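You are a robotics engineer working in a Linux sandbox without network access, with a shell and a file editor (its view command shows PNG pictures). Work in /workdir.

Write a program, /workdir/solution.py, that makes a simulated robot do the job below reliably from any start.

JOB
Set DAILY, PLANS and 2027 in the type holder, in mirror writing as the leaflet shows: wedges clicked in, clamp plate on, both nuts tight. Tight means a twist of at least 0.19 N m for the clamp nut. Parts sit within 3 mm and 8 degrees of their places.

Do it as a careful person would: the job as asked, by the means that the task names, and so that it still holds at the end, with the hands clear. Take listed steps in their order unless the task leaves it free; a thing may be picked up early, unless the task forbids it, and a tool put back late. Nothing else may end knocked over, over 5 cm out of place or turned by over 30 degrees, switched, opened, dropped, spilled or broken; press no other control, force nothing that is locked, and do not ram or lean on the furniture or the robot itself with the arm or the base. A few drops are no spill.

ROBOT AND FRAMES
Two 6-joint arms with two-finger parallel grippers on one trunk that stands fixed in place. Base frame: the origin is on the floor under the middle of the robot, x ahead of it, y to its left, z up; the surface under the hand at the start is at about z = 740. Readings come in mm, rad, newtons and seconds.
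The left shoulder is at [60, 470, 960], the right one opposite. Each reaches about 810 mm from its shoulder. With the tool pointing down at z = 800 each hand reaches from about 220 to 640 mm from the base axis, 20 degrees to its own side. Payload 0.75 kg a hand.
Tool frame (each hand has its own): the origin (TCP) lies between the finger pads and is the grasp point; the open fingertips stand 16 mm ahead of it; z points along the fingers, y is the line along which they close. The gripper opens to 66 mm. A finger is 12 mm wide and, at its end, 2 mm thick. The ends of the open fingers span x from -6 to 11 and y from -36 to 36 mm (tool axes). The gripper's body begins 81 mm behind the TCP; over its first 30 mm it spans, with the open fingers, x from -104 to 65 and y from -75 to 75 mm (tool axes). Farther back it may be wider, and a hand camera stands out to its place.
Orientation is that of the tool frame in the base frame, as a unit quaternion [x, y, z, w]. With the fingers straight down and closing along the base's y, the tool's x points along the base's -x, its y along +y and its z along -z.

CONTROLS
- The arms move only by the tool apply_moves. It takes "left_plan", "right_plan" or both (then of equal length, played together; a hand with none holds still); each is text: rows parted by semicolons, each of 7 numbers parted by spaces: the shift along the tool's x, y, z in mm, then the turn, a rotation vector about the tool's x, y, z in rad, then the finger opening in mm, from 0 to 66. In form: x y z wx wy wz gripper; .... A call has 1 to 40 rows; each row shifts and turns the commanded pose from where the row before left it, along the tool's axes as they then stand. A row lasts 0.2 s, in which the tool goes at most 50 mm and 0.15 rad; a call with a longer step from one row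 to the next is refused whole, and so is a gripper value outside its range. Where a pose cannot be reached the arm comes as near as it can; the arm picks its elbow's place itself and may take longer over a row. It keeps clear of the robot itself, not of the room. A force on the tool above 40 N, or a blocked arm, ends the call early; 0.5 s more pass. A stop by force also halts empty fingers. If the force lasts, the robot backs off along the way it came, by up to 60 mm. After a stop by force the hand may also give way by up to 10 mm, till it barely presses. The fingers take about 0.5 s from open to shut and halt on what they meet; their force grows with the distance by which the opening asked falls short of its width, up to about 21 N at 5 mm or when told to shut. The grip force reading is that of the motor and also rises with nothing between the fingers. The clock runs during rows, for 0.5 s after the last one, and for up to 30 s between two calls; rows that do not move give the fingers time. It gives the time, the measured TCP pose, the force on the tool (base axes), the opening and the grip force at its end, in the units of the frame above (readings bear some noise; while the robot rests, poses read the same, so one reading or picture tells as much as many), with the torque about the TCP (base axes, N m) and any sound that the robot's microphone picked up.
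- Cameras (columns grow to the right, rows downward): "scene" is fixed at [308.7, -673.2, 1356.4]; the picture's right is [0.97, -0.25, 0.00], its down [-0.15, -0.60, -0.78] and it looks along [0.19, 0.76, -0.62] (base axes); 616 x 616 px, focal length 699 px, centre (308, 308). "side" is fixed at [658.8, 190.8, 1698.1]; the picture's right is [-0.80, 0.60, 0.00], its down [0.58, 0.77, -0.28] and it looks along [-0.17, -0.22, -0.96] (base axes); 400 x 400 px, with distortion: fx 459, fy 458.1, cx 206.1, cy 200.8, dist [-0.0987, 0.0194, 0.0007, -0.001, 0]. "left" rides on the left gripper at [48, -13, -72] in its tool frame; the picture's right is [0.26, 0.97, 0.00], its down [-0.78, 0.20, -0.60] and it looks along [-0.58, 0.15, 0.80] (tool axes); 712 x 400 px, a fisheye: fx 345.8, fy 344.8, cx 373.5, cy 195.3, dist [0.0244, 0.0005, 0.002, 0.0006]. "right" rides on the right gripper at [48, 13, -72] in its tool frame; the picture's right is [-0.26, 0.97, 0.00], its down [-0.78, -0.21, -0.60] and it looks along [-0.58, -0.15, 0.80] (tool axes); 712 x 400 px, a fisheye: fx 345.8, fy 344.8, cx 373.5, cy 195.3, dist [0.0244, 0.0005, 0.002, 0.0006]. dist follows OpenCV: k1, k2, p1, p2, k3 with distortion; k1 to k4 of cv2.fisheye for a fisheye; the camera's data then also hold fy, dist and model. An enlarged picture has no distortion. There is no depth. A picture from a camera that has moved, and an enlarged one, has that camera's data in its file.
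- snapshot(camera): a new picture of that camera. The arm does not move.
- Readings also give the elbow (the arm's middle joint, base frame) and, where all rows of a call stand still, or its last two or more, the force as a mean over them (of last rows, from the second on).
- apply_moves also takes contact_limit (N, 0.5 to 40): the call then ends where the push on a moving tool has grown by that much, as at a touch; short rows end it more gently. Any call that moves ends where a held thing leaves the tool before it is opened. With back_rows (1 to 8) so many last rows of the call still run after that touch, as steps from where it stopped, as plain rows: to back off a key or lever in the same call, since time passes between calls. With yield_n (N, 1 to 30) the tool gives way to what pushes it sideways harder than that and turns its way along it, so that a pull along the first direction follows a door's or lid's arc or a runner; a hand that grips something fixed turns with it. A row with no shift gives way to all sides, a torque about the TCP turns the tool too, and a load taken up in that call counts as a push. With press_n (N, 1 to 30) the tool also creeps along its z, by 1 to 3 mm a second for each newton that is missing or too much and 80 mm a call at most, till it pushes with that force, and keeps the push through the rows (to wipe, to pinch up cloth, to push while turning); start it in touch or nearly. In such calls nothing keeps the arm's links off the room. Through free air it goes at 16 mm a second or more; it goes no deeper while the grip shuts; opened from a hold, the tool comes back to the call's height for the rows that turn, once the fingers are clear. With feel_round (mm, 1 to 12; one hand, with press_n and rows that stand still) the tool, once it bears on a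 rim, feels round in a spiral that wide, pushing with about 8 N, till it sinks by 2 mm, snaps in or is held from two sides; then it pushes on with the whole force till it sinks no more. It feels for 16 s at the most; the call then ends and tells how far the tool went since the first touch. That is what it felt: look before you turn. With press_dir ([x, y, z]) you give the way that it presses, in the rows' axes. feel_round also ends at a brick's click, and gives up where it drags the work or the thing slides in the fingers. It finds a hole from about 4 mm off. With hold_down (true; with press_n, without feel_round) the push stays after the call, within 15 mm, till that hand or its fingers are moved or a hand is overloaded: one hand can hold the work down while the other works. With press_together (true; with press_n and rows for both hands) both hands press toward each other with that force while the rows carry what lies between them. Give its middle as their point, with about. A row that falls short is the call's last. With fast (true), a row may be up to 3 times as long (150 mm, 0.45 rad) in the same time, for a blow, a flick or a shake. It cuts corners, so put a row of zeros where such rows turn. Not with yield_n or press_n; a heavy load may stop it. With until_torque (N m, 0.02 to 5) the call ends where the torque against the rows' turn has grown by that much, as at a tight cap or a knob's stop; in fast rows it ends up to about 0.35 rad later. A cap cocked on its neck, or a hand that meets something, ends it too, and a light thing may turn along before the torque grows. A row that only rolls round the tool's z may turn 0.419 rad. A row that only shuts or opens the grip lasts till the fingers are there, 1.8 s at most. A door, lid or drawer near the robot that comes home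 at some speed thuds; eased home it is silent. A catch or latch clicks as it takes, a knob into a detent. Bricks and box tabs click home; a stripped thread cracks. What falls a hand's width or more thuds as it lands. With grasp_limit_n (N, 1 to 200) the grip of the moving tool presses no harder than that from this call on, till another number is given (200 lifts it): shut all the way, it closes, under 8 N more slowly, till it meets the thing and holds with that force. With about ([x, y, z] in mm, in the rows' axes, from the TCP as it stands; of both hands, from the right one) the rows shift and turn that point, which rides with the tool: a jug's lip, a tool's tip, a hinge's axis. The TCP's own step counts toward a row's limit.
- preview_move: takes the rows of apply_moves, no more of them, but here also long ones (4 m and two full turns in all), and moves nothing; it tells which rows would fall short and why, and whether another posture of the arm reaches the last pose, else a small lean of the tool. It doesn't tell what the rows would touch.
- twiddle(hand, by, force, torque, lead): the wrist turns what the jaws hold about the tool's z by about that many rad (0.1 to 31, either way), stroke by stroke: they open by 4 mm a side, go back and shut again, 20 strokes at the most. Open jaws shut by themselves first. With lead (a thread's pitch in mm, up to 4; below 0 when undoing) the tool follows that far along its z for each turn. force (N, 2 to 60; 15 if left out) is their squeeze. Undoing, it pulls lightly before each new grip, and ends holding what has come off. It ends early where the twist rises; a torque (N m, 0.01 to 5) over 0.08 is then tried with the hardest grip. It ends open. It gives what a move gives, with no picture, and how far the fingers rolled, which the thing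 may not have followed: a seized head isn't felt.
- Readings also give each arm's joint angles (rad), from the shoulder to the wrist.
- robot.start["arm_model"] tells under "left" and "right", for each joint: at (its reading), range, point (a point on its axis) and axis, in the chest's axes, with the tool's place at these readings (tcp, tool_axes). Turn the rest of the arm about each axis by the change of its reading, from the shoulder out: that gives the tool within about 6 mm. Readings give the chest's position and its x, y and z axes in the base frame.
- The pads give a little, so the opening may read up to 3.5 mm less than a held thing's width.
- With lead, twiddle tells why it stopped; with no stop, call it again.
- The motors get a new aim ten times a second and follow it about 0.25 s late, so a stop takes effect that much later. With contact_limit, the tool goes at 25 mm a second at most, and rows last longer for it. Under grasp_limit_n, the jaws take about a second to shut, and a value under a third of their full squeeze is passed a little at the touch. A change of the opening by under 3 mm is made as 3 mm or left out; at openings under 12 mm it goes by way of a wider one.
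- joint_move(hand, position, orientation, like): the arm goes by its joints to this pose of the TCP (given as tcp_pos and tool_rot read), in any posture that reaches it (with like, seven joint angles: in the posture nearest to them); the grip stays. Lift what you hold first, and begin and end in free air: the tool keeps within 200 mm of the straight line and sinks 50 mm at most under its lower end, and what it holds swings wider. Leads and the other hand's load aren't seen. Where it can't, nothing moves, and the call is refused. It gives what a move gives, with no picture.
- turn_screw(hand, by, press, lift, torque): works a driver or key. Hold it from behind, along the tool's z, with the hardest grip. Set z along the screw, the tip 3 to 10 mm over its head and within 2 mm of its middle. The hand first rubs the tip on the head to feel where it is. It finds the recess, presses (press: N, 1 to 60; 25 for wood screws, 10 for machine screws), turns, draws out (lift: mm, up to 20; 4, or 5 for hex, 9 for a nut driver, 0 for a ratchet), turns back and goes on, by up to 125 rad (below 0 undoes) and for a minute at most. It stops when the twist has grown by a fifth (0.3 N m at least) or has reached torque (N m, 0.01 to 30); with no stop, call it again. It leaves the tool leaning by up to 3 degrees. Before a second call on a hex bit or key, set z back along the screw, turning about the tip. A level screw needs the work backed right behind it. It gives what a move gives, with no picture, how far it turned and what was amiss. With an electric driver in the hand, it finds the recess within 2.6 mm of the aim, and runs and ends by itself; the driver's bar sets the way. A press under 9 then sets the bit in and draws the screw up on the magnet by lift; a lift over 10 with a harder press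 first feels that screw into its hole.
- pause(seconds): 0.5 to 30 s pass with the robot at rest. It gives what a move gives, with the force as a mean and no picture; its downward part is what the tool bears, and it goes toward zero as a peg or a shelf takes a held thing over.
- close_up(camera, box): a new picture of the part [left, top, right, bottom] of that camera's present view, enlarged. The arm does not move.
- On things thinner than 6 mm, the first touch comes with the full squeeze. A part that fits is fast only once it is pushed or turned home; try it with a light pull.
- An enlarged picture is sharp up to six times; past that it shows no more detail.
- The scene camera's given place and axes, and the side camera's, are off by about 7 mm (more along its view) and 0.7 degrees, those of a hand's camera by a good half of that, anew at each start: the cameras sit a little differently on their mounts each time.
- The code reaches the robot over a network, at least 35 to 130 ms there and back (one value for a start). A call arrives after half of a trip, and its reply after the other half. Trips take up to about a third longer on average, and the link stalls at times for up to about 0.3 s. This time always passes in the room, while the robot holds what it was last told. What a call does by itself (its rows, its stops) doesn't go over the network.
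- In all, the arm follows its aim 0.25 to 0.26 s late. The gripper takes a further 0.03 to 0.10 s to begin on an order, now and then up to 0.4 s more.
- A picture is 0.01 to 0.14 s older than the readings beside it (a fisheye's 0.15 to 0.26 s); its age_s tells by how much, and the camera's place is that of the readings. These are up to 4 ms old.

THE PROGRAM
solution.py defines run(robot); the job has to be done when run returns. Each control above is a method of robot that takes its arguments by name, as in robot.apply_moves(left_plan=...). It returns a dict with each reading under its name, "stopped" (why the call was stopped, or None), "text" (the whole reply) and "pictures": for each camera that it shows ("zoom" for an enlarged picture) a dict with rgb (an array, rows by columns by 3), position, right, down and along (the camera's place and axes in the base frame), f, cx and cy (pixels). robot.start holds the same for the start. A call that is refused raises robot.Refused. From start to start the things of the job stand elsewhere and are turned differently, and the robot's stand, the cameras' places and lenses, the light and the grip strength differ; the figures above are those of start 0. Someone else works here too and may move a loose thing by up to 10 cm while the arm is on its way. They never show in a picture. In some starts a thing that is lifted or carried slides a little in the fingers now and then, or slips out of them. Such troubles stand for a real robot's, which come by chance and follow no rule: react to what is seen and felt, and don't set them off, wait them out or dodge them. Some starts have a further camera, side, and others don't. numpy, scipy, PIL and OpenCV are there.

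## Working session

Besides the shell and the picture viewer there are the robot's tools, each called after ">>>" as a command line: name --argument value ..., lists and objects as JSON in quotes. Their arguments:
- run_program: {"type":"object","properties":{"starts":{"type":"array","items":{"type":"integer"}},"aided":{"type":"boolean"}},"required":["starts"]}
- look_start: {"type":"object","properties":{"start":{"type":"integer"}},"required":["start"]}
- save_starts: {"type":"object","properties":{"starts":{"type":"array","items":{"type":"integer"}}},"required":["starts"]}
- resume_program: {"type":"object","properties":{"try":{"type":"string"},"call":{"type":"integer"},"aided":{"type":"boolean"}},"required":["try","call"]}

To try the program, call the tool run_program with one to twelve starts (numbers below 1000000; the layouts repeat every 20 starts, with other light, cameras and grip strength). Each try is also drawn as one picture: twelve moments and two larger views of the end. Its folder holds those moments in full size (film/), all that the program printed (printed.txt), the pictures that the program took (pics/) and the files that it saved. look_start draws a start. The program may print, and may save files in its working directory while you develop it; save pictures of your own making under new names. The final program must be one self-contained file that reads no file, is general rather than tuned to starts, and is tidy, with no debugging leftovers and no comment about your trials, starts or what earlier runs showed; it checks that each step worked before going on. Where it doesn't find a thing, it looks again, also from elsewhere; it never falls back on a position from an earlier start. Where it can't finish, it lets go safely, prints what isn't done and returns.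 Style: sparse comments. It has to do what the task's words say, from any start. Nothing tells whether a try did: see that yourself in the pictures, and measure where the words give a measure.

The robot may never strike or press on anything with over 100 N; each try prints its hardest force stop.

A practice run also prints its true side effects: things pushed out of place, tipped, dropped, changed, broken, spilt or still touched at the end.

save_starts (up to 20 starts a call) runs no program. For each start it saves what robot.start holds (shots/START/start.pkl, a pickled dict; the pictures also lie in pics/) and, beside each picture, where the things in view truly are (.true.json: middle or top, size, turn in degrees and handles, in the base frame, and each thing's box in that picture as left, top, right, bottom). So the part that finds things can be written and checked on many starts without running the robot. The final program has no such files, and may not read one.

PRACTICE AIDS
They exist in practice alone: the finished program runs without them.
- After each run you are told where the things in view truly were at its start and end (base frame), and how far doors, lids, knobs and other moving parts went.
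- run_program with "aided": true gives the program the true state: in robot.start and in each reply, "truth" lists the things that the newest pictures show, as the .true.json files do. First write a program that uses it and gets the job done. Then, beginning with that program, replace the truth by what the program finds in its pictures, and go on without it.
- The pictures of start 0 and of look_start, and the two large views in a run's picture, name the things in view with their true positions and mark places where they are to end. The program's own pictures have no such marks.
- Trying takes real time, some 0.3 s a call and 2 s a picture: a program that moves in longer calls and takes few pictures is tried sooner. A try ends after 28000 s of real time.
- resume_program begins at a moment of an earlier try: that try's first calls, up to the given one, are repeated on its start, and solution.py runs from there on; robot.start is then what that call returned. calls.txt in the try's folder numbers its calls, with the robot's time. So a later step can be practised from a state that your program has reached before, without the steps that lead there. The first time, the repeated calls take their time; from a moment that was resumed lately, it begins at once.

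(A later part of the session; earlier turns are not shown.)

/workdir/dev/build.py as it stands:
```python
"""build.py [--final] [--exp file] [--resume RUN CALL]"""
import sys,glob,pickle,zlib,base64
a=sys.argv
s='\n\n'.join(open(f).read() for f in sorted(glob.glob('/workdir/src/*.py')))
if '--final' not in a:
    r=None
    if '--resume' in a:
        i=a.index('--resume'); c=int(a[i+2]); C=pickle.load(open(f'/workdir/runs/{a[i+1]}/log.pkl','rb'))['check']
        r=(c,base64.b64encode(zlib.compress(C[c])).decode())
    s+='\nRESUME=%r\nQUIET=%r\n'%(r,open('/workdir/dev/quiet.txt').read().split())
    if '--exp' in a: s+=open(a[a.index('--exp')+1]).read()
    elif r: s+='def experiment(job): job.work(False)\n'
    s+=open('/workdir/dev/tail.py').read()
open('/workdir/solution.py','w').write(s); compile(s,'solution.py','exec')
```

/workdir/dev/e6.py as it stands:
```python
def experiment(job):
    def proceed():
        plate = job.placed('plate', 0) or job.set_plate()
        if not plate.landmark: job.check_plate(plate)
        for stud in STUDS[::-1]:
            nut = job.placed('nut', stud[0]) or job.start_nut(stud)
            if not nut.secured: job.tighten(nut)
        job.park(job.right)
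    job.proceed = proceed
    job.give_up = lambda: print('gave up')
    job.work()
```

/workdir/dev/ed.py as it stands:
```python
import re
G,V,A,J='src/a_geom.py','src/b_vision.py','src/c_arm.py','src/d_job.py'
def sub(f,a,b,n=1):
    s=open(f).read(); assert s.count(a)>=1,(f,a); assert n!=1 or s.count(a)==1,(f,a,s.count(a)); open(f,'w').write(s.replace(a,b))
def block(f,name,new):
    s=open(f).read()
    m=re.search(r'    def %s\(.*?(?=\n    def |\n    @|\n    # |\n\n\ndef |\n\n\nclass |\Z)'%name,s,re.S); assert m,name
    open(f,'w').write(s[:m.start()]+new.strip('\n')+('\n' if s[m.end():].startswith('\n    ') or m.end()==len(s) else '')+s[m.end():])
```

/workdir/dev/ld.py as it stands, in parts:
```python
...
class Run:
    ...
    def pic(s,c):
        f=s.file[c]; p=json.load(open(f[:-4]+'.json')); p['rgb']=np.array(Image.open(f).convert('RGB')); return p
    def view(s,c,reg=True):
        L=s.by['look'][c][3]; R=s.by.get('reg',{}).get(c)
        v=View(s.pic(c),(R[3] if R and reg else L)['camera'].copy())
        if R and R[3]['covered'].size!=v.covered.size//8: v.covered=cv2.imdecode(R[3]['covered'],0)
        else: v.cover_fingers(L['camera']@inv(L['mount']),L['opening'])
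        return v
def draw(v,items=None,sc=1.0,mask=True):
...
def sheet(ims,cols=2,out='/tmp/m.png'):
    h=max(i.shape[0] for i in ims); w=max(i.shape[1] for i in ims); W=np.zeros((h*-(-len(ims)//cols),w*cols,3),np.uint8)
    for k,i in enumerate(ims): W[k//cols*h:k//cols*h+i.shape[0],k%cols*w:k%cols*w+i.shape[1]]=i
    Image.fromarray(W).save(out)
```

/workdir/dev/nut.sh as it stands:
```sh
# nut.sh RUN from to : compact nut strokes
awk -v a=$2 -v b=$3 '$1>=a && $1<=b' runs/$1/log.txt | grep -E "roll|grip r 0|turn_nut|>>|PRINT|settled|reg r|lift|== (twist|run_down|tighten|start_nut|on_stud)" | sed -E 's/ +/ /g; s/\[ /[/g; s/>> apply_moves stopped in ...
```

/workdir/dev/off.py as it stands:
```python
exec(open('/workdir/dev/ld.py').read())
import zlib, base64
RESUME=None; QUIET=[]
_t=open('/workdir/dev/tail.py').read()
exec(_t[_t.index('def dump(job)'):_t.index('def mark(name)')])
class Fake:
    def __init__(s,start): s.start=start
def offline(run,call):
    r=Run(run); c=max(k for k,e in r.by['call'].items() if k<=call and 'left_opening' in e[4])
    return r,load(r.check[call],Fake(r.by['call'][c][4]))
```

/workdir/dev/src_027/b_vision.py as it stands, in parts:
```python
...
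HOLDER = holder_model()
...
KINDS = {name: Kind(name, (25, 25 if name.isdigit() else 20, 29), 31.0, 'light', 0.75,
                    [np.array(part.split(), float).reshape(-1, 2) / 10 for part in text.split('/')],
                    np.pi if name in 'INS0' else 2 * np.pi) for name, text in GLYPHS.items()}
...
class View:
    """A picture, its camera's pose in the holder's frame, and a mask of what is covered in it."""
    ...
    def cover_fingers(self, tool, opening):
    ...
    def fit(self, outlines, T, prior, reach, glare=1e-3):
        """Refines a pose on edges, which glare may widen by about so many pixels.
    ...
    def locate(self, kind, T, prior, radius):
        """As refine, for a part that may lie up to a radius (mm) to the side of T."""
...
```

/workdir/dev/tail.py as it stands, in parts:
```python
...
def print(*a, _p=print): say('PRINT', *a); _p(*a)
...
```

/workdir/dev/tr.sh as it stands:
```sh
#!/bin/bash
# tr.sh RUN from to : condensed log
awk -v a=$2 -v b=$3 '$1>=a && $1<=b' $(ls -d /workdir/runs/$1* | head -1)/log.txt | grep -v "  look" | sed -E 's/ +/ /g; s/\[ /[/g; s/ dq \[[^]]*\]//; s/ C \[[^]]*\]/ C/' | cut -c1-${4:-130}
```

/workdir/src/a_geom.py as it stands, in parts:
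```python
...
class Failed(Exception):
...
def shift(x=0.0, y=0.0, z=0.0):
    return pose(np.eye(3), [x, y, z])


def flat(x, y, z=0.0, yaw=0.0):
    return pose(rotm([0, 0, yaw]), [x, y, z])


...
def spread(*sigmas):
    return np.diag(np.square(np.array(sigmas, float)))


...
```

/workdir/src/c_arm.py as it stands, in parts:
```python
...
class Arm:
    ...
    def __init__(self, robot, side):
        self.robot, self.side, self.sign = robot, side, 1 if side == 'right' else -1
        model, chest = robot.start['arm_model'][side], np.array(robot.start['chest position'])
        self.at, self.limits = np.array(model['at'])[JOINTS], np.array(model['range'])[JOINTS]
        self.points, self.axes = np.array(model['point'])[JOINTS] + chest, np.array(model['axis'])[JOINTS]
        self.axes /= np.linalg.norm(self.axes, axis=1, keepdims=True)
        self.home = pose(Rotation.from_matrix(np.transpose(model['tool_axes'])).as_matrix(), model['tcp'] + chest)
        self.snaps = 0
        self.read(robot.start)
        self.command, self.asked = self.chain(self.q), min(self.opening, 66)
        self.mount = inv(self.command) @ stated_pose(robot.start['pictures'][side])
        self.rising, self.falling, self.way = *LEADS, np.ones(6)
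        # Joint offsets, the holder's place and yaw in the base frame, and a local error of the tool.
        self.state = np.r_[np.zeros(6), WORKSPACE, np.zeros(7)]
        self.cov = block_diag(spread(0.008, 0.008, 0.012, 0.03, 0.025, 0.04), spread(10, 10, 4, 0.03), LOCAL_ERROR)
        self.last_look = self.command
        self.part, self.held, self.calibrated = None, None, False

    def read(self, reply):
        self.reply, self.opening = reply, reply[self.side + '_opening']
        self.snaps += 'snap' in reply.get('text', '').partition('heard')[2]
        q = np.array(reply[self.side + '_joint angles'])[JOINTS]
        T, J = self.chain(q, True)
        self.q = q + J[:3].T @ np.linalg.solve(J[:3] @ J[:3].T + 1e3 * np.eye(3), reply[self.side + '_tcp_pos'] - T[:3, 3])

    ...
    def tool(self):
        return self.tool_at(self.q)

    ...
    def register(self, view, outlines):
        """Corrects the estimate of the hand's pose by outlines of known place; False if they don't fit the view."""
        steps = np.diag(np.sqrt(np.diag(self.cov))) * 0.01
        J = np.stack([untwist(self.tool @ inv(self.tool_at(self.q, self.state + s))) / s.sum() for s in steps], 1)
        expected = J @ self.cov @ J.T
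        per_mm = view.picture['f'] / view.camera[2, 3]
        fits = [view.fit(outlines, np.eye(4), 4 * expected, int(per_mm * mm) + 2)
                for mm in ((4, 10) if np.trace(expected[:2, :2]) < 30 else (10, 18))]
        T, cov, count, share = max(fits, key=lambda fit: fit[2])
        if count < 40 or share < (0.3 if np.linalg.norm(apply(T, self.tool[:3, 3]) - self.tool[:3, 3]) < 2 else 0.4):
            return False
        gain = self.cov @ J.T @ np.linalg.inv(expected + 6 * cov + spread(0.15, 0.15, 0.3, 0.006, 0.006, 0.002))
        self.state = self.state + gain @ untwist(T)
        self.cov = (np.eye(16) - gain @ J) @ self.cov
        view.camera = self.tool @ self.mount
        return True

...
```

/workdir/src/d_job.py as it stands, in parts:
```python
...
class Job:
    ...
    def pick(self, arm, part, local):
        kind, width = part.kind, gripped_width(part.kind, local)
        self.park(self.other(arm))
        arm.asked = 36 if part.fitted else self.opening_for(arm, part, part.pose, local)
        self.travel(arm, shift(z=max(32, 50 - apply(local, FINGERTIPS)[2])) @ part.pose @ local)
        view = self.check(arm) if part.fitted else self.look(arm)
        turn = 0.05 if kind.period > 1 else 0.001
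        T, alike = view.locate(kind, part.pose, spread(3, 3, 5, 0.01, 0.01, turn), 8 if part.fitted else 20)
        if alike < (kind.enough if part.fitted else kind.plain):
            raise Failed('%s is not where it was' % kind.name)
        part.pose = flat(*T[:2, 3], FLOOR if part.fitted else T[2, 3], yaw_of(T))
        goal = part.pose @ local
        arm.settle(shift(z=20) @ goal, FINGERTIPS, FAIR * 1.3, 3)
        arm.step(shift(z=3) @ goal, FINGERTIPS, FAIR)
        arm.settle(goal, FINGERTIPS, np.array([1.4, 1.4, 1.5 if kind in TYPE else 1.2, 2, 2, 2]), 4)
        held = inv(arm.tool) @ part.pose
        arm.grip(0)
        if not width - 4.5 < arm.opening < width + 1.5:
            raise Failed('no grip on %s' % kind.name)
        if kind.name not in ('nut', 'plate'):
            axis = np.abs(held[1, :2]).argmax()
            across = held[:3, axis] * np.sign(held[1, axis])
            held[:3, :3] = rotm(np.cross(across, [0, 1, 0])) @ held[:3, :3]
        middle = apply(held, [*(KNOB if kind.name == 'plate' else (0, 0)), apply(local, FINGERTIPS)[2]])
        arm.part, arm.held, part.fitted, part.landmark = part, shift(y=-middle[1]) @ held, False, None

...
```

```bash
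cd /workdir && grep "det plate" runs/027_start34/log.txt | cut -c1-100;  grep "fit plate" runs/026_start34/log.txt | head -2| cut -c1-100; grep -h "fit plate" runs/02[67]*/log.txt | awk '$0 ~ /plate \[ *1[0-9][0-9]/ {print $NF}' | tr '\n' ' '; python3 - <<'EOF'
exec(open('/workdir/dev/ld.py').read())
r=Run('027_start34'); v=r.view(43); k=KINDS['plate']
T=flat(117.2,230.1,-0.8,np.radians(1.8))
sheet([draw(v,[(k.edges.X,T)],1.3)],1)
EOF
```

```text
  25   det plate [107.4 230.9   4.2] 0 0.92
 559   fit plate [117.7 218.0   2.5] [ 0.2 -0.1  0.4] moved [-0.6 -0.4  2.5] 0.80
 569   fit plate [ -2.5 -57.8  55.5] [ -0.5   0.7 -89.7] moved [-0.5 -0.3 -0.6] 0.78
0.82 0.78 0.83 0.81 0.83 0.80 0.79 0.82 0.81 0.79 0.78 0.80 0.26 0.82 0.77 0.81 0.44 0.78 
```

View /tmp/m.png

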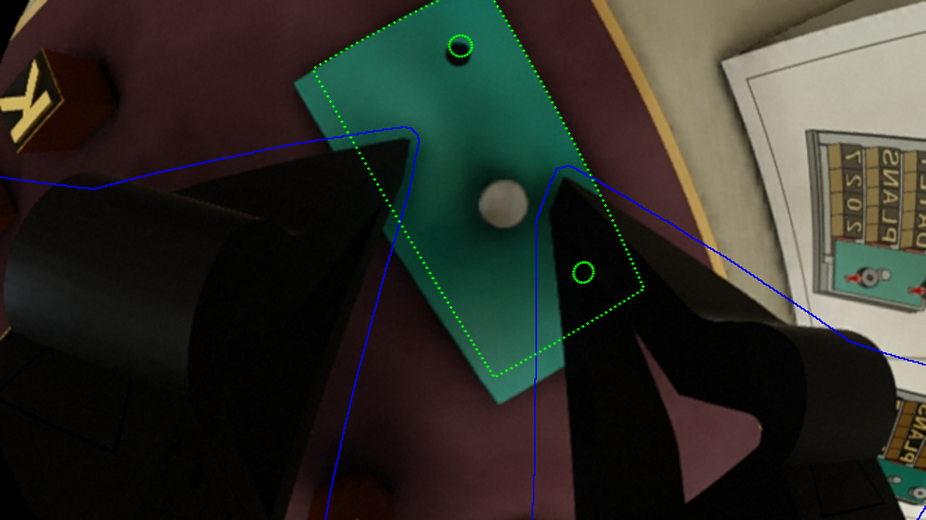

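```bash
cd /workdir && dev/tr.sh 027_start34 0 26 170 | grep -v "== "; echo; grep -h "cal left" runs/02[67]*/log.txt | awk '{printf "%s ", $0}' | sed -E 's/ +/ /g; s/cal left//g'; echo; grep -h "cal right" runs/02[67]*/log.txt | awk '{printf "%s ", $0}' | sed -E 's/ +/ /g; s/cal right//g'
```

```text
 3 mv r 13 tip [-68.5 -290.5 140.8] err [1.5 -0.5 0.8]
 5 mv l 14 tip [-7.9 30.4 169.8] err [2.1 0.4 -0.2]
 7 mv l 6 tip [-41.7 -39.9 170.7] err [-1.7 0.1 0.7]
 9 mv l 7 tip [0.8 15.7 98.3] err [0.8 0.7 -1.7]
 10 cal left True [45.2 -10.9 -73.3]
 11 reg l False 566 0.85 d [0.0 0.0 0.0] [0.0 0.0 0.0]
 12 mv l 3 tip [11.9 14.8 101.1] err [-0.1 -0.2 1.1]
 13 reg l False 228 0.29 d [0.0 0.0 0.0] [0.0 0.0 0.0]
 14 mv l 4 tip [-11.6 14.3 99.9] err [0.4 -0.7 -0.1]
 15 reg l False 219 0.28 d [0.0 0.0 0.0] [0.0 0.0 0.0]
 16 mv l 8 tip [-28.0 109.8 170.6] err [2.0 -0.2 0.6]
 18 mv l 8 tip [-1.1 15.6 99.8] err [-1.1 0.6 -0.2]
 19 reg l True 726 0.87 d [-1.5 7.9 17.1] [-2.6 2.6 -0.3]
 20 mv l 10 tip [-10.8 189.3 150.4] err [1.2 -0.7 0.4]
 21 det L [-58.9 265.0 0.9] -1 0.96; P [-58.3 325.1 2.3] 1 0.94; S [-58.1 147.3 1.2] -0 0.98; 2 [-58.1 205.6 2.5] -0 0.98; A [7.2 146.8 0.5] -0 0.98; 2 [7.6 205.3 2.9] -0
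 22 mv l 7 tip [-12.0 284.3 150.5] err [-0.0 -0.7 0.5]
 23 det P [-64.9 320.9 2.6] -0 0.97; S [-65.2 146.3 0.1] 0 0.99; 2 [-65.2 204.0 1.0] -0 0.98; L [-65.4 262.0 1.2] -1 0.98; 2 [0.2 203.7 0.9] -0 0.99; A [0.6 261.7 1.1] -0
 24 mv l 11 tip [116.0 215.8 150.0] err [1.0 0.8 -0.0]
 25 det A [6.4 158.1 -0.1] 1 0.98
 25 det plate [107.4 230.9 4.2] 0 0.92
 26 mv l 14 tip [-70.1 289.7 139.0] err [-0.1 -0.3 -1.0]

 8  True [ 47.8 -16.4 -82.2] 8  True [ 45.0 -9.3 -70.2] 8  True [ 47.1 -20.5 -72.8] 8  True [ 45.1 -16.5 -65.4] 8  True [ 42.4 -13.4 -68.7] 8  True [ 45.1 -11.0 -73.4] 8  True [ 44.9 -12.6 -68.8] 8  True [ 51.6 -15.8 -79.5] 8  True [ 45.7 -14.4 -80.1] 8  True [ 48.4 -8.6 -78.5] 8  True [ 49.7 -17.6 -71.0] 8  True [ 48.1 -16.5 -82.7] 8  True [ 45.1 -9.4 -70.2] 8  True [ 47.1 -20.2 -72.6] 8  True [ 43.0 -11.7 -69.0] 8  True [ 42.4 -13.4 -68.7] 10  True [ 45.2 -10.9 -73.3] 8  True [ 44.7 -12.5 -68.4] 
 21  True [ 47.4 6.7 -73.8] 21  True [ 39.2 15.7 -66.7] 21  True [ 49.3 15.7 -75.4] 21  True [ 48.6 11.6 -77.5] 21  True [ 53.5 15.5 -77.1] 25  True [ 39.5 13.3 -70.3] 21  True [ 45.0 12.9 -69.1] 21  True [ 46.8 13.8 -67.0] 21  True [ 45.2 8.8 -74.9] 21  True [ 49.1 13.4 -81.1] 21  True [ 46.8 10.0 -69.7] 21  True [ 47.3 6.8 -73.8] 21  True [ 39.1 15.6 -66.4] 21  True [ 49.3 15.8 -75.4] 21  True [ 47.7 9.4 -75.7] 21  True [ 53.4 15.6 -77.2] 31  True [ 39.4 13.1 -70.1] 21  True [ 45.0 12.9 -69.1] 
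```

```bash
cd /workdir && cat > /tmp/e1.py <<'EOF'
exec(open('dev/ed.py').read())
sub(A,"""        fits = [view.fit(outlines, np.eye(4), 4 * expected, int(per_mm * mm) + 2)
                for mm in ((4, 10) if np.trace(expected[:2, :2]) < 30 else (10, 18))]
""","""        searches = ((4, 0), (10, 0)) if np.trace(expected[:2, :2]) < 30 else ((10, 0), (18, 0), (18, -12), (18, 12))
        fits = [view.fit(outlines, shift(z=z), 4 * expected, int(per_mm * reach) + 2) for reach, z in searches]
""")
sub(J,"""        T, alike = view.locate(kind, part.pose, spread(3, 3, 5, 0.01, 0.01, turn), 8 if part.fitted else 20)
        if alike < (kind.enough if part.fitted else kind.plain):
            raise Failed('%s is not where it was' % kind.name)
""","""        for z in (0, 7, -7):
            T, alike = view.locate(kind, shift(z=z) @ part.pose, spread(3, 3, 5, 0.01, 0.01, turn), 8 if part.fitted else 20)
            if alike > (kind.enough if part.fitted else kind.plain):
                break
        else:
            raise Failed('%s is not where it was' % kind.name)
""")
EOF
python3 /tmp/e1.py; python3 - <<'EOF'
exec(open('/workdir/dev/off.py').read())
r=Run('027_start34'); v=r.view(43); k=KINDS['plate']
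for z in (0,7,-7):
    T,a=v.locate(k,flat(107.4,230.9,z),spread(3,3,5,.01,.01,.05),20); print(z,T[:3,3],'%.2f'%a)
r,job=offline('027_start34',0)
arm=job.left
for c in (11,13,15,19):
    L=r.by['look'][c][3]; arm.q,arm.state,arm.cov,arm.mount=L['q'],L['state'].copy(),L['cov'].copy(),L['mount']
    v=View(r.pic(c),arm.tool@arm.mount); v.cover_fingers(arm.tool,L['opening']); b=arm.tool; t=time.time()
    print(c,arm.register(v,[HOLDER]),arm.tool[:3,3]-b[:3,3],np.round(arm.state[:6]*1e3),arm.state[6:9],'%.1f s'%(time.time()-t))
EOF
```

```text
0 [113.6 225.8  10.8] 0.74
7 [113.6 225.7  10.9] 0.74
-7 [119.2 232.5  -7.4] 0.43Traceback (most recent call last):
  File "<stdin>", line 5, in <module>
  File "<string>", line 9, in offline
ValueError: max() iterable argument is empty
```

```bash
cd /workdir && python3 - <<'EOF'
exec(open('/workdir/dev/off.py').read())
r,job=offline('027_start34',38)
arm=job.left
for c in (11,13,15,19):
    L=r.by['look'][c][3]; arm.q,arm.state,arm.cov,arm.mount=L['q'],L['state'].copy(),L['cov'].copy(),L['mount']
    v=View(r.pic(c),arm.tool@arm.mount); v.cover_fingers(arm.tool,L['opening']); b=arm.tool; t=time.time()
    print(c,arm.register(v,[HOLDER]),arm.tool[:3,3]-b[:3,3],np.round(arm.state[:6]*1e3),arm.state[6:9],arm.state[10:13],'%.1f s'%(time.time()-t))
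r,job=offline('026_start34',559); arm=job.left; print(np.round(arm.state[:6]*1e3),arm.state[6:9])
for run in (22,25,29,32,33,36,37,38,39):
    r=Run('026_start%d'%run); c=max(k for k in r.check if k<500); r,job=offline('026_start%d'%run,c)
    print(run,[(np.round(a.state[:6]*1e3).astype(int).tolist(),round(a.state[8],1)) for a in (job.left,job.right)])
EOF
```

```text
11 True [-6.1  4.4 16.8] [-2.0 -9.0 -8.0 54.0 21.0 18.0] [493.5 -15.8 744.9] [-0.0  0.2  0.6] 0.7 s
13 True [-7.6  3.3 17.3] [-1.0 -9.0 -8.0 54.0 19.0 16.0] [494.8 -15.2 744.9] [-0.1  0.2  0.6] 0.6 s
15 True [-6.4  5.2 16.8] [-1.0 -9.0 -8.0 51.0 21.0 20.0] [494.0 -16.1 744.7] [-0.1  0.2  0.6] 0.7 s
19 True [-0.8  8.5 15.4] [-3.0 -7.0 -7.0 57.0 21.0 12.0] [466.4 -15.3 745.4] [0.0 0.3 0.5] 0.5 sTraceback (most recent call last):
  File "<stdin>", line 8, in <module>
  File "<string>", line 10, in offline
KeyError: 559
```

```bash
cd /workdir && python3 - <<'EOF'
exec(open('/workdir/dev/off.py').read())
for run in (22,25,29,32,33,34,36,37,38,39):
    r=Run('026_start%d'%run); c=max(k for k in r.check if k<520); r,job=offline('026_start%d'%run,c)
    print(run,[(np.round(a.state[:6]*1e3).astype(int).tolist(),float(round(a.state[8],1))) for a in (job.left,job.right)])
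EOF
```

```text
22 [([0, 0, 2, -14, 18, -41], 746.9), ([-1, -3, 0, 9, 15, 52], 750.0)]
25 [([4, 0, 10, -58, 6, 30], 745.6), ([-4, -4, -6, 40, 42, 9], 751.9)]
29 [([6, 0, 8, -75, 21, -2], 747.2), ([2, -1, -4, 17, -35, 20], 749.6)]
32 [([6, -1, 8, -82, 6, -8], 745.8), ([4, -3, 7, -34, -2, 51], 749.0)]
33 [([4, 3, -2, -76, 15, -50], 746.9), ([7, -6, 4, -59, -47, -21], 751.7)]
34 [([-5, -5, 1, 89, -18, 26], 746.5), ([2, -3, 4, -8, 14, 43], 749.8)]
36 [([3, 2, -1, -26, 1, 31], 748.2), ([-5, -4, -4, 48, 28, 35], 749.6)]
37 [([9, 1, 5, -83, -23, 0], 747.4), ([3, -1, -1, -21, -33, -10], 751.1)]
38 [([1, -2, 4, -14, 4, -36], 746.4), ([0, -5, -1, 16, -36, -26], 749.7)]
39 [([-3, -6, 1, 17, 19, -12], 747.2), ([2, -5, -3, -6, -2, 12], 751.4)]
```

```bash
cd /workdir && cat > /tmp/e1.py <<'EOF'
exec(open('dev/ed.py').read())
sub(A,"spread(0.008, 0.008, 0.012, 0.03, 0.025, 0.04), spread(10, 10, 4, 0.03)","spread(0.007, 0.006, 0.009, 0.05, 0.03, 0.04), spread(10, 10, 3.5, 0.03)")
EOF
python3 /tmp/e1.py; python3 dev/build.py --exp dev/e6.py && python3 -c "import solution"
```

```text
(no output)
```

>>> run_program --starts '[22,29,34,36,0,3]'

```text
start 22: the program ran to its end; ended at 679 s after 354 calls; force stops 0; side effects: none; picture: runs/028_start22/film.png
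truly, at the start (base frame, mm): type holder middle [477.0, 6.0, 769.0], turned -91.0 degrees; letter y block middle [428.0, -201.0, 764.0], turned -91.0 degrees; letter l block middle [437.0, 273.0, 764.0], turned -91.0 degrees; letter i block middle [491.0, -318.0, 764.0], turned -91.0 degrees; letter a block middle [500.0, 156.0, 764.0], turned -91.0 degrees; letter d block middle [426.0, -317.0, 764.0], turned -91.0 degrees; letter s block middle [435.0, 157.0, 764.0], turned -91.0 degrees; letter n block middle [493.0, -202.0, 764.0], turned -91.0 degrees; letter a block middle [502.0, 272.0, 764.0], turned -91.0 degrees; letter l block middle [430.0, -143.0, 764.0], turned -91.0 degrees; letter p block middle [438.0, 331.0, 764.0], turned -91.0 degrees; figure seven block middle [492.0, -260.0, 764.0], turned -91.0 degrees; figure two block middle [501.0, 214.0, 764.0], turned -91.0 degrees; figure zero block middle [427.0, -259.0, 764.0], turned -91.0 degrees; figure two block middle [436.0, 215.0, 764.0], turned -91.0 degrees; clamp plate middle [602.0, 224.0, 757.0], turned -1.0 degrees
truly, at the end (base frame, mm): type holder middle [472.0, 3.0, 769.0], turned -93.0 degrees; letter y block middle [429.0, -201.0, 764.0], turned -91.0 degrees; letter l block middle [437.0, 273.0, 764.0], turned -91.0 degrees; letter i block middle [491.0, -318.0, 764.0], turned -91.0 degrees; letter a block middle [500.0, 156.0, 764.0], turned -91.0 degrees; letter d block middle [426.0, -317.0, 764.0], turned -91.0 degrees; letter s block middle [435.0, 157.0, 764.0], turned -91.0 degrees; letter n block middle [494.0, -202.0, 764.0], turned -91.0 degrees; letter a block middle [502.0, 272.0, 764.0], turned -91.0 degrees; letter l block middle [430.0, -143.0, 764.0],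 turned -91.0 degrees; letter p block middle [439.0, 331.0, 764.0], turned -91.0 degrees; figure seven block middle [492.0, -260.0, 764.0], turned -91.0 degrees; figure two block middle [501.0, 214.0, 764.0], turned -91.0 degrees; figure zero block middle [427.0, -259.0, 764.0], turned -91.0 degrees; figure two block middle [436.0, 215.0, 764.0], turned -91.0 degrees; clamp plate middle [470.0, -55.0, 785.0], turned -93.0 degrees
calls 354 real 1142 cpu 20

start 29: the program ran to its end; ended at 810 s after 402 calls; force stops 0; side effects: none; picture: runs/028_start29/film.png
truly, at the start (base frame, mm): type holder middle [479.0, 3.0, 769.0], turned -90.0 degrees; letter y block middle [432.0, -205.0, 764.0], turned -90.0 degrees; letter l block middle [436.0, 269.0, 764.0], turned -90.0 degrees; letter i block middle [496.0, -321.0, 764.0], turned -90.0 degrees; letter a block middle [500.0, 153.0, 764.0], turned -90.0 degrees; letter d block middle [431.0, -321.0, 764.0], turned -90.0 degrees; letter s block middle [435.0, 153.0, 764.0], turned -90.0 degrees; letter n block middle [497.0, -205.0, 764.0], turned -90.0 degrees; letter a block middle [501.0, 269.0, 764.0], turned -90.0 degrees; letter l block middle [433.0, -147.0, 764.0], turned -90.0 degrees; letter p block middle [437.0, 327.0, 764.0], turned -90.0 degrees; figure seven block middle [497.0, -263.0, 764.0], turned -90.0 degrees; figure two block middle [501.0, 211.0, 764.0], turned -90.0 degrees; figure zero block middle [432.0, -263.0, 764.0], turned -90.0 degrees; figure two block middle [436.0, 211.0, 764.0], turned -90.0 degrees; clamp plate middle [602.0, 222.0, 757.0], turned 0.0 degrees
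truly, at the end (base frame, mm): type holder middle [475.0, 1.0, 769.0], turned -92.0 degrees; letter y block middle [432.0, -204.0, 764.0], turned -91.0 degrees; letter l block middle [436.0, 270.0, 764.0], turned -91.0 degrees; letter i block middle [496.0, -321.0, 764.0], turned -91.0 degrees; letter a block middle [500.0, 153.0, 764.0], turned -91.0 degrees; letter d block middle [431.0, -320.0, 764.0], turned -91.0 degrees; letter s block middle [435.0, 154.0, 764.0], turned -91.0 degrees; letter n block middle [497.0, -205.0, 764.0], turned -91.0 degrees; letter a block middle [501.0, 269.0, 764.0], turned -91.0 degrees; letter l block middle [433.0, -146.0, 764.0], turned -91.0 degrees; letter p block middle [437.0, 328.0, 764.0], turned -91.0 degrees; figure seven block middle [497.0, -263.0, 764.0], turned -91.0 degrees; figure two block middle [501.0, 211.0, 764.0], turned -91.0 degrees; figure zero block middle [432.0, -262.0, 764.0], turned -91.0 degrees; figure two block middle [436.0, 212.0, 764.0], turned -91.0 degrees; clamp plate middle [473.0, -57.0, 785.0], turned -92.0 degrees
Trouble: plate is not where it was
Trouble: the holder is not where it was
calls 402 real 1320 cpu 35

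start 34: the program ran to its end; ended at 682 s after 353 calls; force stops 0; side effects: none; picture: runs/028_start34/film.png
truly, at the start (base frame, mm): type holder middle [481.0, -13.0, 769.0], turned -89.0 degrees; letter y block middle [441.0, -222.0, 764.0], turned -89.0 degrees; letter l block middle [430.0, 252.0, 764.0], turned -89.0 degrees; letter i block middle [509.0, -336.0, 764.0], turned -89.0 degrees; letter a block middle [498.0, 138.0, 764.0], turned -89.0 degrees; letter d block middle [444.0, -338.0, 764.0], turned -89.0 degrees; letter s block middle [433.0, 136.0, 764.0], turned -89.0 degrees; letter n block middle [506.0, -220.0, 764.0], turned -89.0 degrees; letter a block middle [495.0, 254.0, 764.0], turned -89.0 degrees; letter l block middle [440.0, -164.0, 764.0], turned -89.0 degrees; letter p block middle [429.0, 310.0, 764.0], turned -89.0 degrees; figure seven block middle [507.0, -278.0, 764.0], turned -89.0 degrees; figure two block middle [496.0, 196.0, 764.0], turned -89.0 degrees; figure zero block middle [442.0, -280.0, 764.0], turned -89.0 degrees; figure two block middle [431.0, 194.0, 764.0], turned -89.0 degrees; clamp plate middle [597.0, 210.0, 757.0], turned 1.0 degrees
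truly, at the end (base frame, mm): type holder middle [476.0, -16.0, 769.0], turned -90.0 degrees; letter y block middle [441.0, -222.0, 764.0], turned -89.0 degrees; letter l block middle [430.0, 252.0, 764.0], turned -89.0 degrees; letter i block middle [509.0, -336.0, 764.0], turned -89.0 degrees; letter a block middle [498.0, 138.0, 764.0], turned -89.0 degrees; letter d block middle [444.0, -338.0, 764.0], turned -89.0 degrees; letter s block middle [433.0, 136.0, 764.0], turned -89.0 degrees; letter n block middle [506.0, -220.0, 764.0], turned -89.0 degrees; letter a block middle [495.0, 254.0, 764.0], turned -89.0 degrees; letter l block middle [440.0, -164.0, 764.0], turned -89.0 degrees; letter p block middle [429.0, 310.0, 764.0], turned -89.0 degrees; figure seven block middle [507.0, -278.0, 764.0], turned -89.0 degrees; figure two block middle [497.0, 196.0, 764.0], turned -89.0 degrees; figure zero block middle [442.0, -280.0, 764.0], turned -89.0 degrees; figure two block middle [432.0, 194.0, 764.0], turned -89.0 degrees; clamp plate middle [477.0, -74.0, 785.0], turned -90.0 degrees
calls 353 real 1111 cpu 19

start 36: the program ran to its end; ended at 692 s after 389 calls; force stops 0; side effects: none; picture: runs/028_start36/film.png
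truly, at the start (base frame, mm): type holder middle [485.0, 0.0, 769.0], turned -90.0 degrees; letter y block middle [440.0, -208.0, 764.0], turned -90.0 degrees; letter l block middle [440.0, 266.0, 764.0], turned -90.0 degrees; letter i block middle [505.0, -324.0, 764.0], turned -90.0 degrees; letter a block middle [505.0, 150.0, 764.0], turned -90.0 degrees; letter d block middle [440.0, -324.0, 764.0], turned -90.0 degrees; letter s block middle [440.0, 150.0, 764.0], turned -90.0 degrees; letter n block middle [505.0, -208.0, 764.0], turned -90.0 degrees; letter a block middle [505.0, 266.0, 764.0], turned -90.0 degrees; letter l block middle [440.0, -150.0, 764.0], turned -90.0 degrees; letter p block middle [440.0, 324.0, 764.0], turned -90.0 degrees; figure seven block middle [505.0, -266.0, 764.0], turned -90.0 degrees; figure two block middle [505.0, 208.0, 764.0], turned -90.0 degrees; figure zero block middle [440.0, -266.0, 764.0], turned -90.0 degrees; figure two block middle [440.0, 208.0, 764.0], turned -90.0 degrees; clamp plate middle [606.0, 220.0, 757.0], turned 0.0 degrees
truly, at the end (base frame, mm): type holder middle [478.0, -5.0, 769.0], turned -92.0 degrees; letter y block middle [440.0, -208.0, 764.0], turned -90.0 degrees; letter l block middle [440.0, 266.0, 764.0], turned -90.0 degrees; letter i block middle [505.0, -324.0, 764.0], turned -90.0 degrees; letter a block middle [505.0, 150.0, 764.0], turned -90.0 degrees; letter d block middle [440.0, -324.0, 764.0], turned -90.0 degrees; letter s block middle [440.0, 150.0, 764.0], turned -90.0 degrees; letter n block middle [505.0, -208.0, 764.0], turned -90.0 degrees; letter a block middle [505.0, 266.0, 764.0], turned -90.0 degrees; letter l block middle [440.0, -150.0, 764.0],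 turned -90.0 degrees; letter p block middle [440.0, 324.0, 764.0], turned -90.0 degrees; figure seven block middle [505.0, -266.0, 764.0], turned -90.0 degrees; figure two block middle [505.0, 208.0, 764.0], turned -90.0 degrees; figure zero block middle [440.0, -266.0, 764.0], turned -90.0 degrees; figure two block middle [440.0, 208.0, 764.0], turned -90.0 degrees; clamp plate middle [476.0, -63.0, 785.0], turned -92.0 degrees
calls 389 real 1110 cpu 20

start 0: the program ran to its end; ended at 720 s after 377 calls; force stops 0; side effects: none; picture: runs/028_start0/film.png
truly, at the start (base frame, mm): type holder middle [485.0, 0.0, 769.0], turned -90.0 degrees; letter y block middle [440.0, -208.0, 764.0], turned -90.0 degrees; letter l block middle [440.0, 266.0, 764.0], turned -90.0 degrees; letter i block middle [505.0, -324.0, 764.0], turned -90.0 degrees; letter a block middle [505.0, 150.0, 764.0], turned -90.0 degrees; letter d block middle [440.0, -324.0, 764.0], turned -90.0 degrees; letter s block middle [440.0, 150.0, 764.0], turned -90.0 degrees; letter n block middle [505.0, -208.0, 764.0], turned -90.0 degrees; letter a block middle [505.0, 266.0, 764.0], turned -90.0 degrees; letter l block middle [440.0, -150.0, 764.0], turned -90.0 degrees; letter p block middle [440.0, 324.0, 764.0], turned -90.0 degrees; figure seven block middle [505.0, -266.0, 764.0], turned -90.0 degrees; figure two block middle [505.0, 208.0, 764.0], turned -90.0 degrees; figure zero block middle [440.0, -266.0, 764.0], turned -90.0 degrees; figure two block middle [440.0, 208.0, 764.0], turned -90.0 degrees; clamp plate middle [606.0, 220.0, 757.0], turned 0.0 degrees
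truly, at the end (base frame, mm): type holder middle [480.0, -6.0, 769.0], turned -92.0 degrees; letter y block middle [440.0, -208.0, 764.0], turned -90.0 degrees; letter l block middle [440.0, 266.0, 764.0], turned -90.0 degrees; letter i block middle [505.0, -324.0, 764.0], turned -90.0 degrees; letter a block middle [505.0, 150.0, 764.0], turned -90.0 degrees; letter d block middle [440.0, -324.0, 764.0], turned -90.0 degrees; letter s block middle [440.0, 150.0, 764.0], turned -90.0 degrees; letter n block middle [505.0, -208.0, 764.0], turned -90.0 degrees; letter a block middle [505.0, 266.0, 764.0], turned -90.0 degrees; letter l block middle [440.0, -150.0, 764.0], turned -90.0 degrees; letter p block middle [440.0, 324.0, 764.0], turned -90.0 degrees; figure seven block middle [505.0, -266.0, 764.0], turned -90.0 degrees; figure two block middle [505.0, 208.0, 764.0], turned -90.0 degrees; figure zero block middle [440.0, -266.0, 764.0], turned -90.0 degrees; figure two block middle [440.0, 208.0, 764.0], turned -90.0 degrees; clamp plate middle [478.0, -64.0, 785.0], turned -92.0 degrees
calls 377 real 1155 cpu 20

start 3: the program ran to its end; ended at 710 s after 377 calls; force stops 0; side effects: none; picture: runs/028_start3/film.png
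truly, at the start (base frame, mm): type holder middle [485.0, 0.0, 769.0], turned -90.0 degrees; letter y block middle [440.0, -208.0, 764.0], turned -90.0 degrees; letter l block middle [440.0, 266.0, 764.0], turned -90.0 degrees; letter i block middle [505.0, -324.0, 764.0], turned -90.0 degrees; letter a block middle [505.0, 150.0, 764.0], turned -90.0 degrees; letter d block middle [440.0, -324.0, 764.0], turned -90.0 degrees; letter s block middle [440.0, 150.0, 764.0], turned -90.0 degrees; letter n block middle [505.0, -208.0, 764.0], turned -90.0 degrees; letter a block middle [505.0, 266.0, 764.0], turned -90.0 degrees; letter l block middle [440.0, -150.0, 764.0], turned -90.0 degrees; letter p block middle [440.0, 324.0, 764.0], turned -90.0 degrees; figure seven block middle [505.0, -266.0, 764.0], turned -90.0 degrees; figure two block middle [505.0, 208.0, 764.0], turned -90.0 degrees; figure zero block middle [440.0, -266.0, 764.0], turned -90.0 degrees; figure two block middle [440.0, 208.0, 764.0], turned -90.0 degrees; clamp plate middle [606.0, 220.0, 757.0], turned 0.0 degrees
truly, at the end (base frame, mm): type holder middle [479.0, -4.0, 769.0], turned -92.0 degrees; letter y block middle [440.0, -208.0, 764.0], turned -90.0 degrees; letter l block middle [440.0, 266.0, 764.0], turned -90.0 degrees; letter i block middle [505.0, -324.0, 764.0], turned -90.0 degrees; letter a block middle [505.0, 150.0, 764.0], turned -90.0 degrees; letter d block middle [440.0, -324.0, 764.0], turned -90.0 degrees; letter s block middle [440.0, 150.0, 764.0], turned -90.0 degrees; letter n block middle [505.0, -208.0, 764.0], turned -90.0 degrees; letter a block middle [505.0, 266.0, 764.0], turned -90.0 degrees; letter l block middle [440.0, -150.0, 764.0],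 turned -90.0 degrees; letter p block middle [440.0, 324.0, 764.0], turned -90.0 degrees; figure seven block middle [505.0, -266.0, 764.0], turned -90.0 degrees; figure two block middle [505.0, 208.0, 764.0], turned -90.0 degrees; figure zero block middle [440.0, -266.0, 764.0], turned -90.0 degrees; figure two block middle [440.0, 208.0, 764.0], turned -90.0 degrees; clamp plate middle [477.0, -62.0, 785.0], turned -92.0 degrees
calls 377 real 1150 cpu 20
```

```bash
cd /workdir; cp -r src dev/src_028; for s in 36; do L=$(grep "== tighten" runs/028_start$s/log.txt | head -1 | awk '{print $1}'); bash dev/nut.sh 028_start$s $L 2000 210; done
```

```text
== tighten nut == run_down nut  
119 -2.77 q -2.80 [45.3 -69.6 69.3] M -0.10 R[1.2 -1.5 0.1]-0.3 g21.40 [44.2 -70.3 40.5] q -0.41 [43.7 -70.6 40.0] M 0.09 21.40  
130 -2.77 q -2.78 [45.0 -69.3 42.8] M -0.04 g21.40 [45.6 -71.0 40.7] q -0.42 [41.3 -73.9 34.7] M 0.15 21.40 lift [42.1 -75.0 59.6]  
138 -2.77 q -2.79 [42.6 -75.1 62.4] M -0.08 R[2.2 0.5 -1.2]0.5 g21.40 [43.2 -71.7 37.3] q -0.40 [44.7 -70.2 36.9] M 0.10 21.40  
149 -2.77 q -2.77 [42.9 -71.3 35.3] M -0.08 g21.40 [44.0 -71.1 38.6] q -0.41 [43.7 -71.5 39.9] M 0.13 21.40  
153 -2.77 q -2.78 [43.8 -70.8 40.9] M -0.06 g21.40 [44.0 -71.1 41.0] q -0.40 [41.8 -72.9 42.2] M 0.13 21.40  
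156 -2.77 q -2.77 [43.7 -71.3 43.5] M -0.06 g21.40 [44.4 -71.5 38.2] q -0.41 [41.0 -74.4 38.4] M 0.10 21.40 lift [38.8 -75.5 60.4]  
163 -2.77 q -2.78 [38.8 -75.7 62.6] M -0.09 lift [39.5 -74.3 59.1] R[1.9 0.8 0.2]0.7 g21.40 [43.6 -71.6 35.1] q -0.39 [43.9 -71.5 34.1] M 0.13 21.40  
173 -2.77 q -2.77 [43.0 -70.0 34.8] M -0.09 g21.40 [44.7 -71.2 38.3] q -0.41 [42.2 -73.6 38.8] M 0.10 21.40  
181 -2.77 q -2.77 [46.0 -70.9 41.5] M -0.08 g21.40 [45.2 -71.1 38.8] q -0.40 [41.9 -74.1 38.7] M 0.12 21.40  
185 -2.77 q -2.77 [43.7 -69.7 41.4] M -0.08 g21.40 [45.5 -70.8 37.7] q -0.39 [41.9 -73.8 36.3] M 0.13 21.40  
190 -2.77 q -2.77 [40.4 -69.0 34.4] M -0.01 g21.40 [44.9 -71.1 38.8] q -0.39 [42.2 -73.6 39.6] M 0.13 21.40  
194 -2.77 q -2.76 [46.0 -70.8 43.2] M -0.09 g21.40 [43.7 -71.2 35.3] q -0.38 [43.0 -72.0 34.5] M 0.11 21.40  
198 -2.77 q -2.77 [40.7 -69.8 33.8] M -0.12 g21.40 [42.8 -71.6 35.1] q -0.41 [43.1 -71.5 36.9] M 0.15 21.40  
204 -2.77 q -2.77 [44.0 -70.4 38.1] M -0.09 g21.40 [44.6 -71.0 38.1] q -0.39 [42.3 -73.3 39.5] M 0.13 21.40  
207 -2.77 q -2.77 [44.6 -70.4 39.5] M -0.07 g21.40 [42.7 -71.4 35.9] q -0.42 [42.1 -72.3 37.4] M 0.10 21.40  
211 -2.77 q -2.77 [43.5 -72.3 38.0] M -0.09 g21.40 [43.4 -71.8 38.1] q -0.39 [41.9 -73.3 38.6] M 0.11 21.40  
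214 -2.77 q -2.76 [41.5 -73.2 36.6] M -0.05 g21.40 [43.5 -71.8 36.9] STOP4 torque q -2.31 [44.3 -72.4 37.4] M -0.15 21.40 lift [48.2 -66.8 79.1] == twist_nut nut -2.28  
221 -0.00 q -0.03 [49.3 -66.5 81.6] M 0.09 lift [48.3 -66.5 60.3] R[1.7 0.3 -0.7]0.8 g21.40 [43.4 -69.5 38.1] STOP13 torque q 0.19 [44.3 -69.7 38.2] M 0.01 21.40 lift [47.4 -65.6 78.9]  
235 0.14 q 0.12 [48.4 -64.4 78.1] M -0.06 lift [48.0 -64.6 62.2] R[1.5 1.1 0.4]0.2 g21.40 [43.4 -69.8 36.9] STOP7 torque q 0.20 [43.3 -70.2 36.9] M 0.04 21.40 lift [45.5 -66.5 69.2] == on_stud nut 4.50 R[1.8 3.
279 -2.77 q -2.79 [-44.7 -71.0 68.7] M -0.09 R[2.4 0.8 -0.8]0.2 g22.60 [-44.4 -70.1 37.1] q -0.41 [-41.8 -66.6 35.5] M 0.09 21.40 lift [-45.7 -69.9 51.8]  
290 -2.77 q -2.78 [-45.0 -69.1 52.0] M -0.10 R[0.1 0.2 -0.4]-0.0 g21.40 [-43.0 -69.2 39.8] q -0.39 [-42.6 -69.1 38.9] M 0.11 21.40  
299 -2.77 q -2.78 [-43.9 -70.5 36.8] M -0.04 g21.40 [-44.2 -70.1 36.7] q -0.40 [-42.4 -68.0 36.5] M 0.07 21.40  
302 -2.77 q -2.77 [-44.5 -70.2 36.4] M -0.10 g21.40 [-44.0 -70.2 36.2] q -0.39 [-42.6 -68.2 36.1] M 0.15 21.40  
305 -2.77 q -2.77 [-44.0 -68.8 35.6] M -0.10 settled 1.00 g21.40 [-43.5 -70.1 39.4] q -0.39 [-42.4 -68.6 39.0] M 0.07 21.40  
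318 -2.77 q -2.77 [-43.7 -70.4 39.3] M -0.12 g21.40 [-43.4 -70.2 39.5] q -0.40 [-43.4 -69.8 39.7] M 0.11 21.40  
322 -2.77 q -2.77 [-43.1 -69.2 40.5] M -0.08 g21.40 [-43.2 -70.4 35.9] q -0.41 [-43.9 -71.0 35.4] M 0.10 21.40  
326 -2.77 q -2.77 [-43.8 -70.7 33.7] M -0.03 g21.40 [-42.7 -69.9 38.9] q -0.40 [-44.2 -71.3 39.0] M 0.12 21.40  
330 -2.77 q -2.78 [-43.2 -70.4 41.3] M -0.11 g21.40 [-42.9 -70.0 38.7] q -0.41 [-44.0 -70.8 38.2] M 0.17 21.40  
334 -2.77 q -2.77 [-44.1 -70.6 39.7] M -0.06 g21.40 [-44.7 -70.8 34.7] q -0.41 [-43.3 -68.9 34.5] M 0.10 21.40  
338 -2.77 q -2.77 [-44.5 -70.9 33.9] M -0.10 g21.40 [-43.7 -70.0 37.5] q -0.41 [-43.9 -70.1 37.3] M 0.11 21.40  
342 -2.77 q -2.77 [-43.7 -68.8 38.4] M -0.09 g21.40 [-43.9 -70.1 37.6] q -0.41 [-44.5 -70.7 37.3] M 0.16 21.40  
346 -2.77 q -2.77 [-44.7 -71.3 36.7] M -0.09 g21.40 [-45.1 -71.5 36.7] q -0.39 [-45.2 -71.1 36.6] M 0.13 21.10  
349 -2.77 q -2.78 [-45.2 -71.5 36.8] M -0.07 g21.40 [-45.3 -71.8 36.9] q -0.39 [-46.3 -72.4 36.5] M 0.09 21.40  
352 -2.77 q -2.78 [-45.0 -71.8 37.0] M -0.07 g21.40 [-45.3 -71.7 37.1] q -0.39 [-46.4 -72.5 36.4] M 0.11 21.40  
355 -2.77 q -2.78 [-45.2 -71.5 36.9] M -0.05 g21.40 [-45.1 -71.7 36.9] q -0.40 [-46.0 -72.6 36.5] M 0.14 21.40  
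358 -2.77 q -2.77 [-45.4 -72.3 36.8] M -0.10 g21.40 [-45.7 -72.1 37.0] STOP3 torque q -2.35 [-45.6 -72.1 37.1] M -0.32 21.40 lift [-43.1 -65.3 76.2] == twist_nut nut -2.33  
364 -0.06 q -0.09 [-43.4 -65.8 76.5] M 0.08 R[2.5 0.8 0.2]0.6 g21.80 [-43.7 -69.9 34.6] STOP10 torque q 0.08 [-44.1 -71.0 34.5] M 0.06 21.40 lift [-44.2 -67.5 66.8]  
375 0.01 q 0.00 [-44.6 -67.5 66.6] M -0.06 R[0.5 0.2 0.4]0.1 g21.40 [-43.4 -70.1 36.9] STOP9 torque q 0.15 [-42.9 -70.2 36.8] M 0.05 21.40 lift [-43.9 -68.5 65.2] == on_stud nut 4.50 R[1.7 4.3 0.5]-0.1 
```

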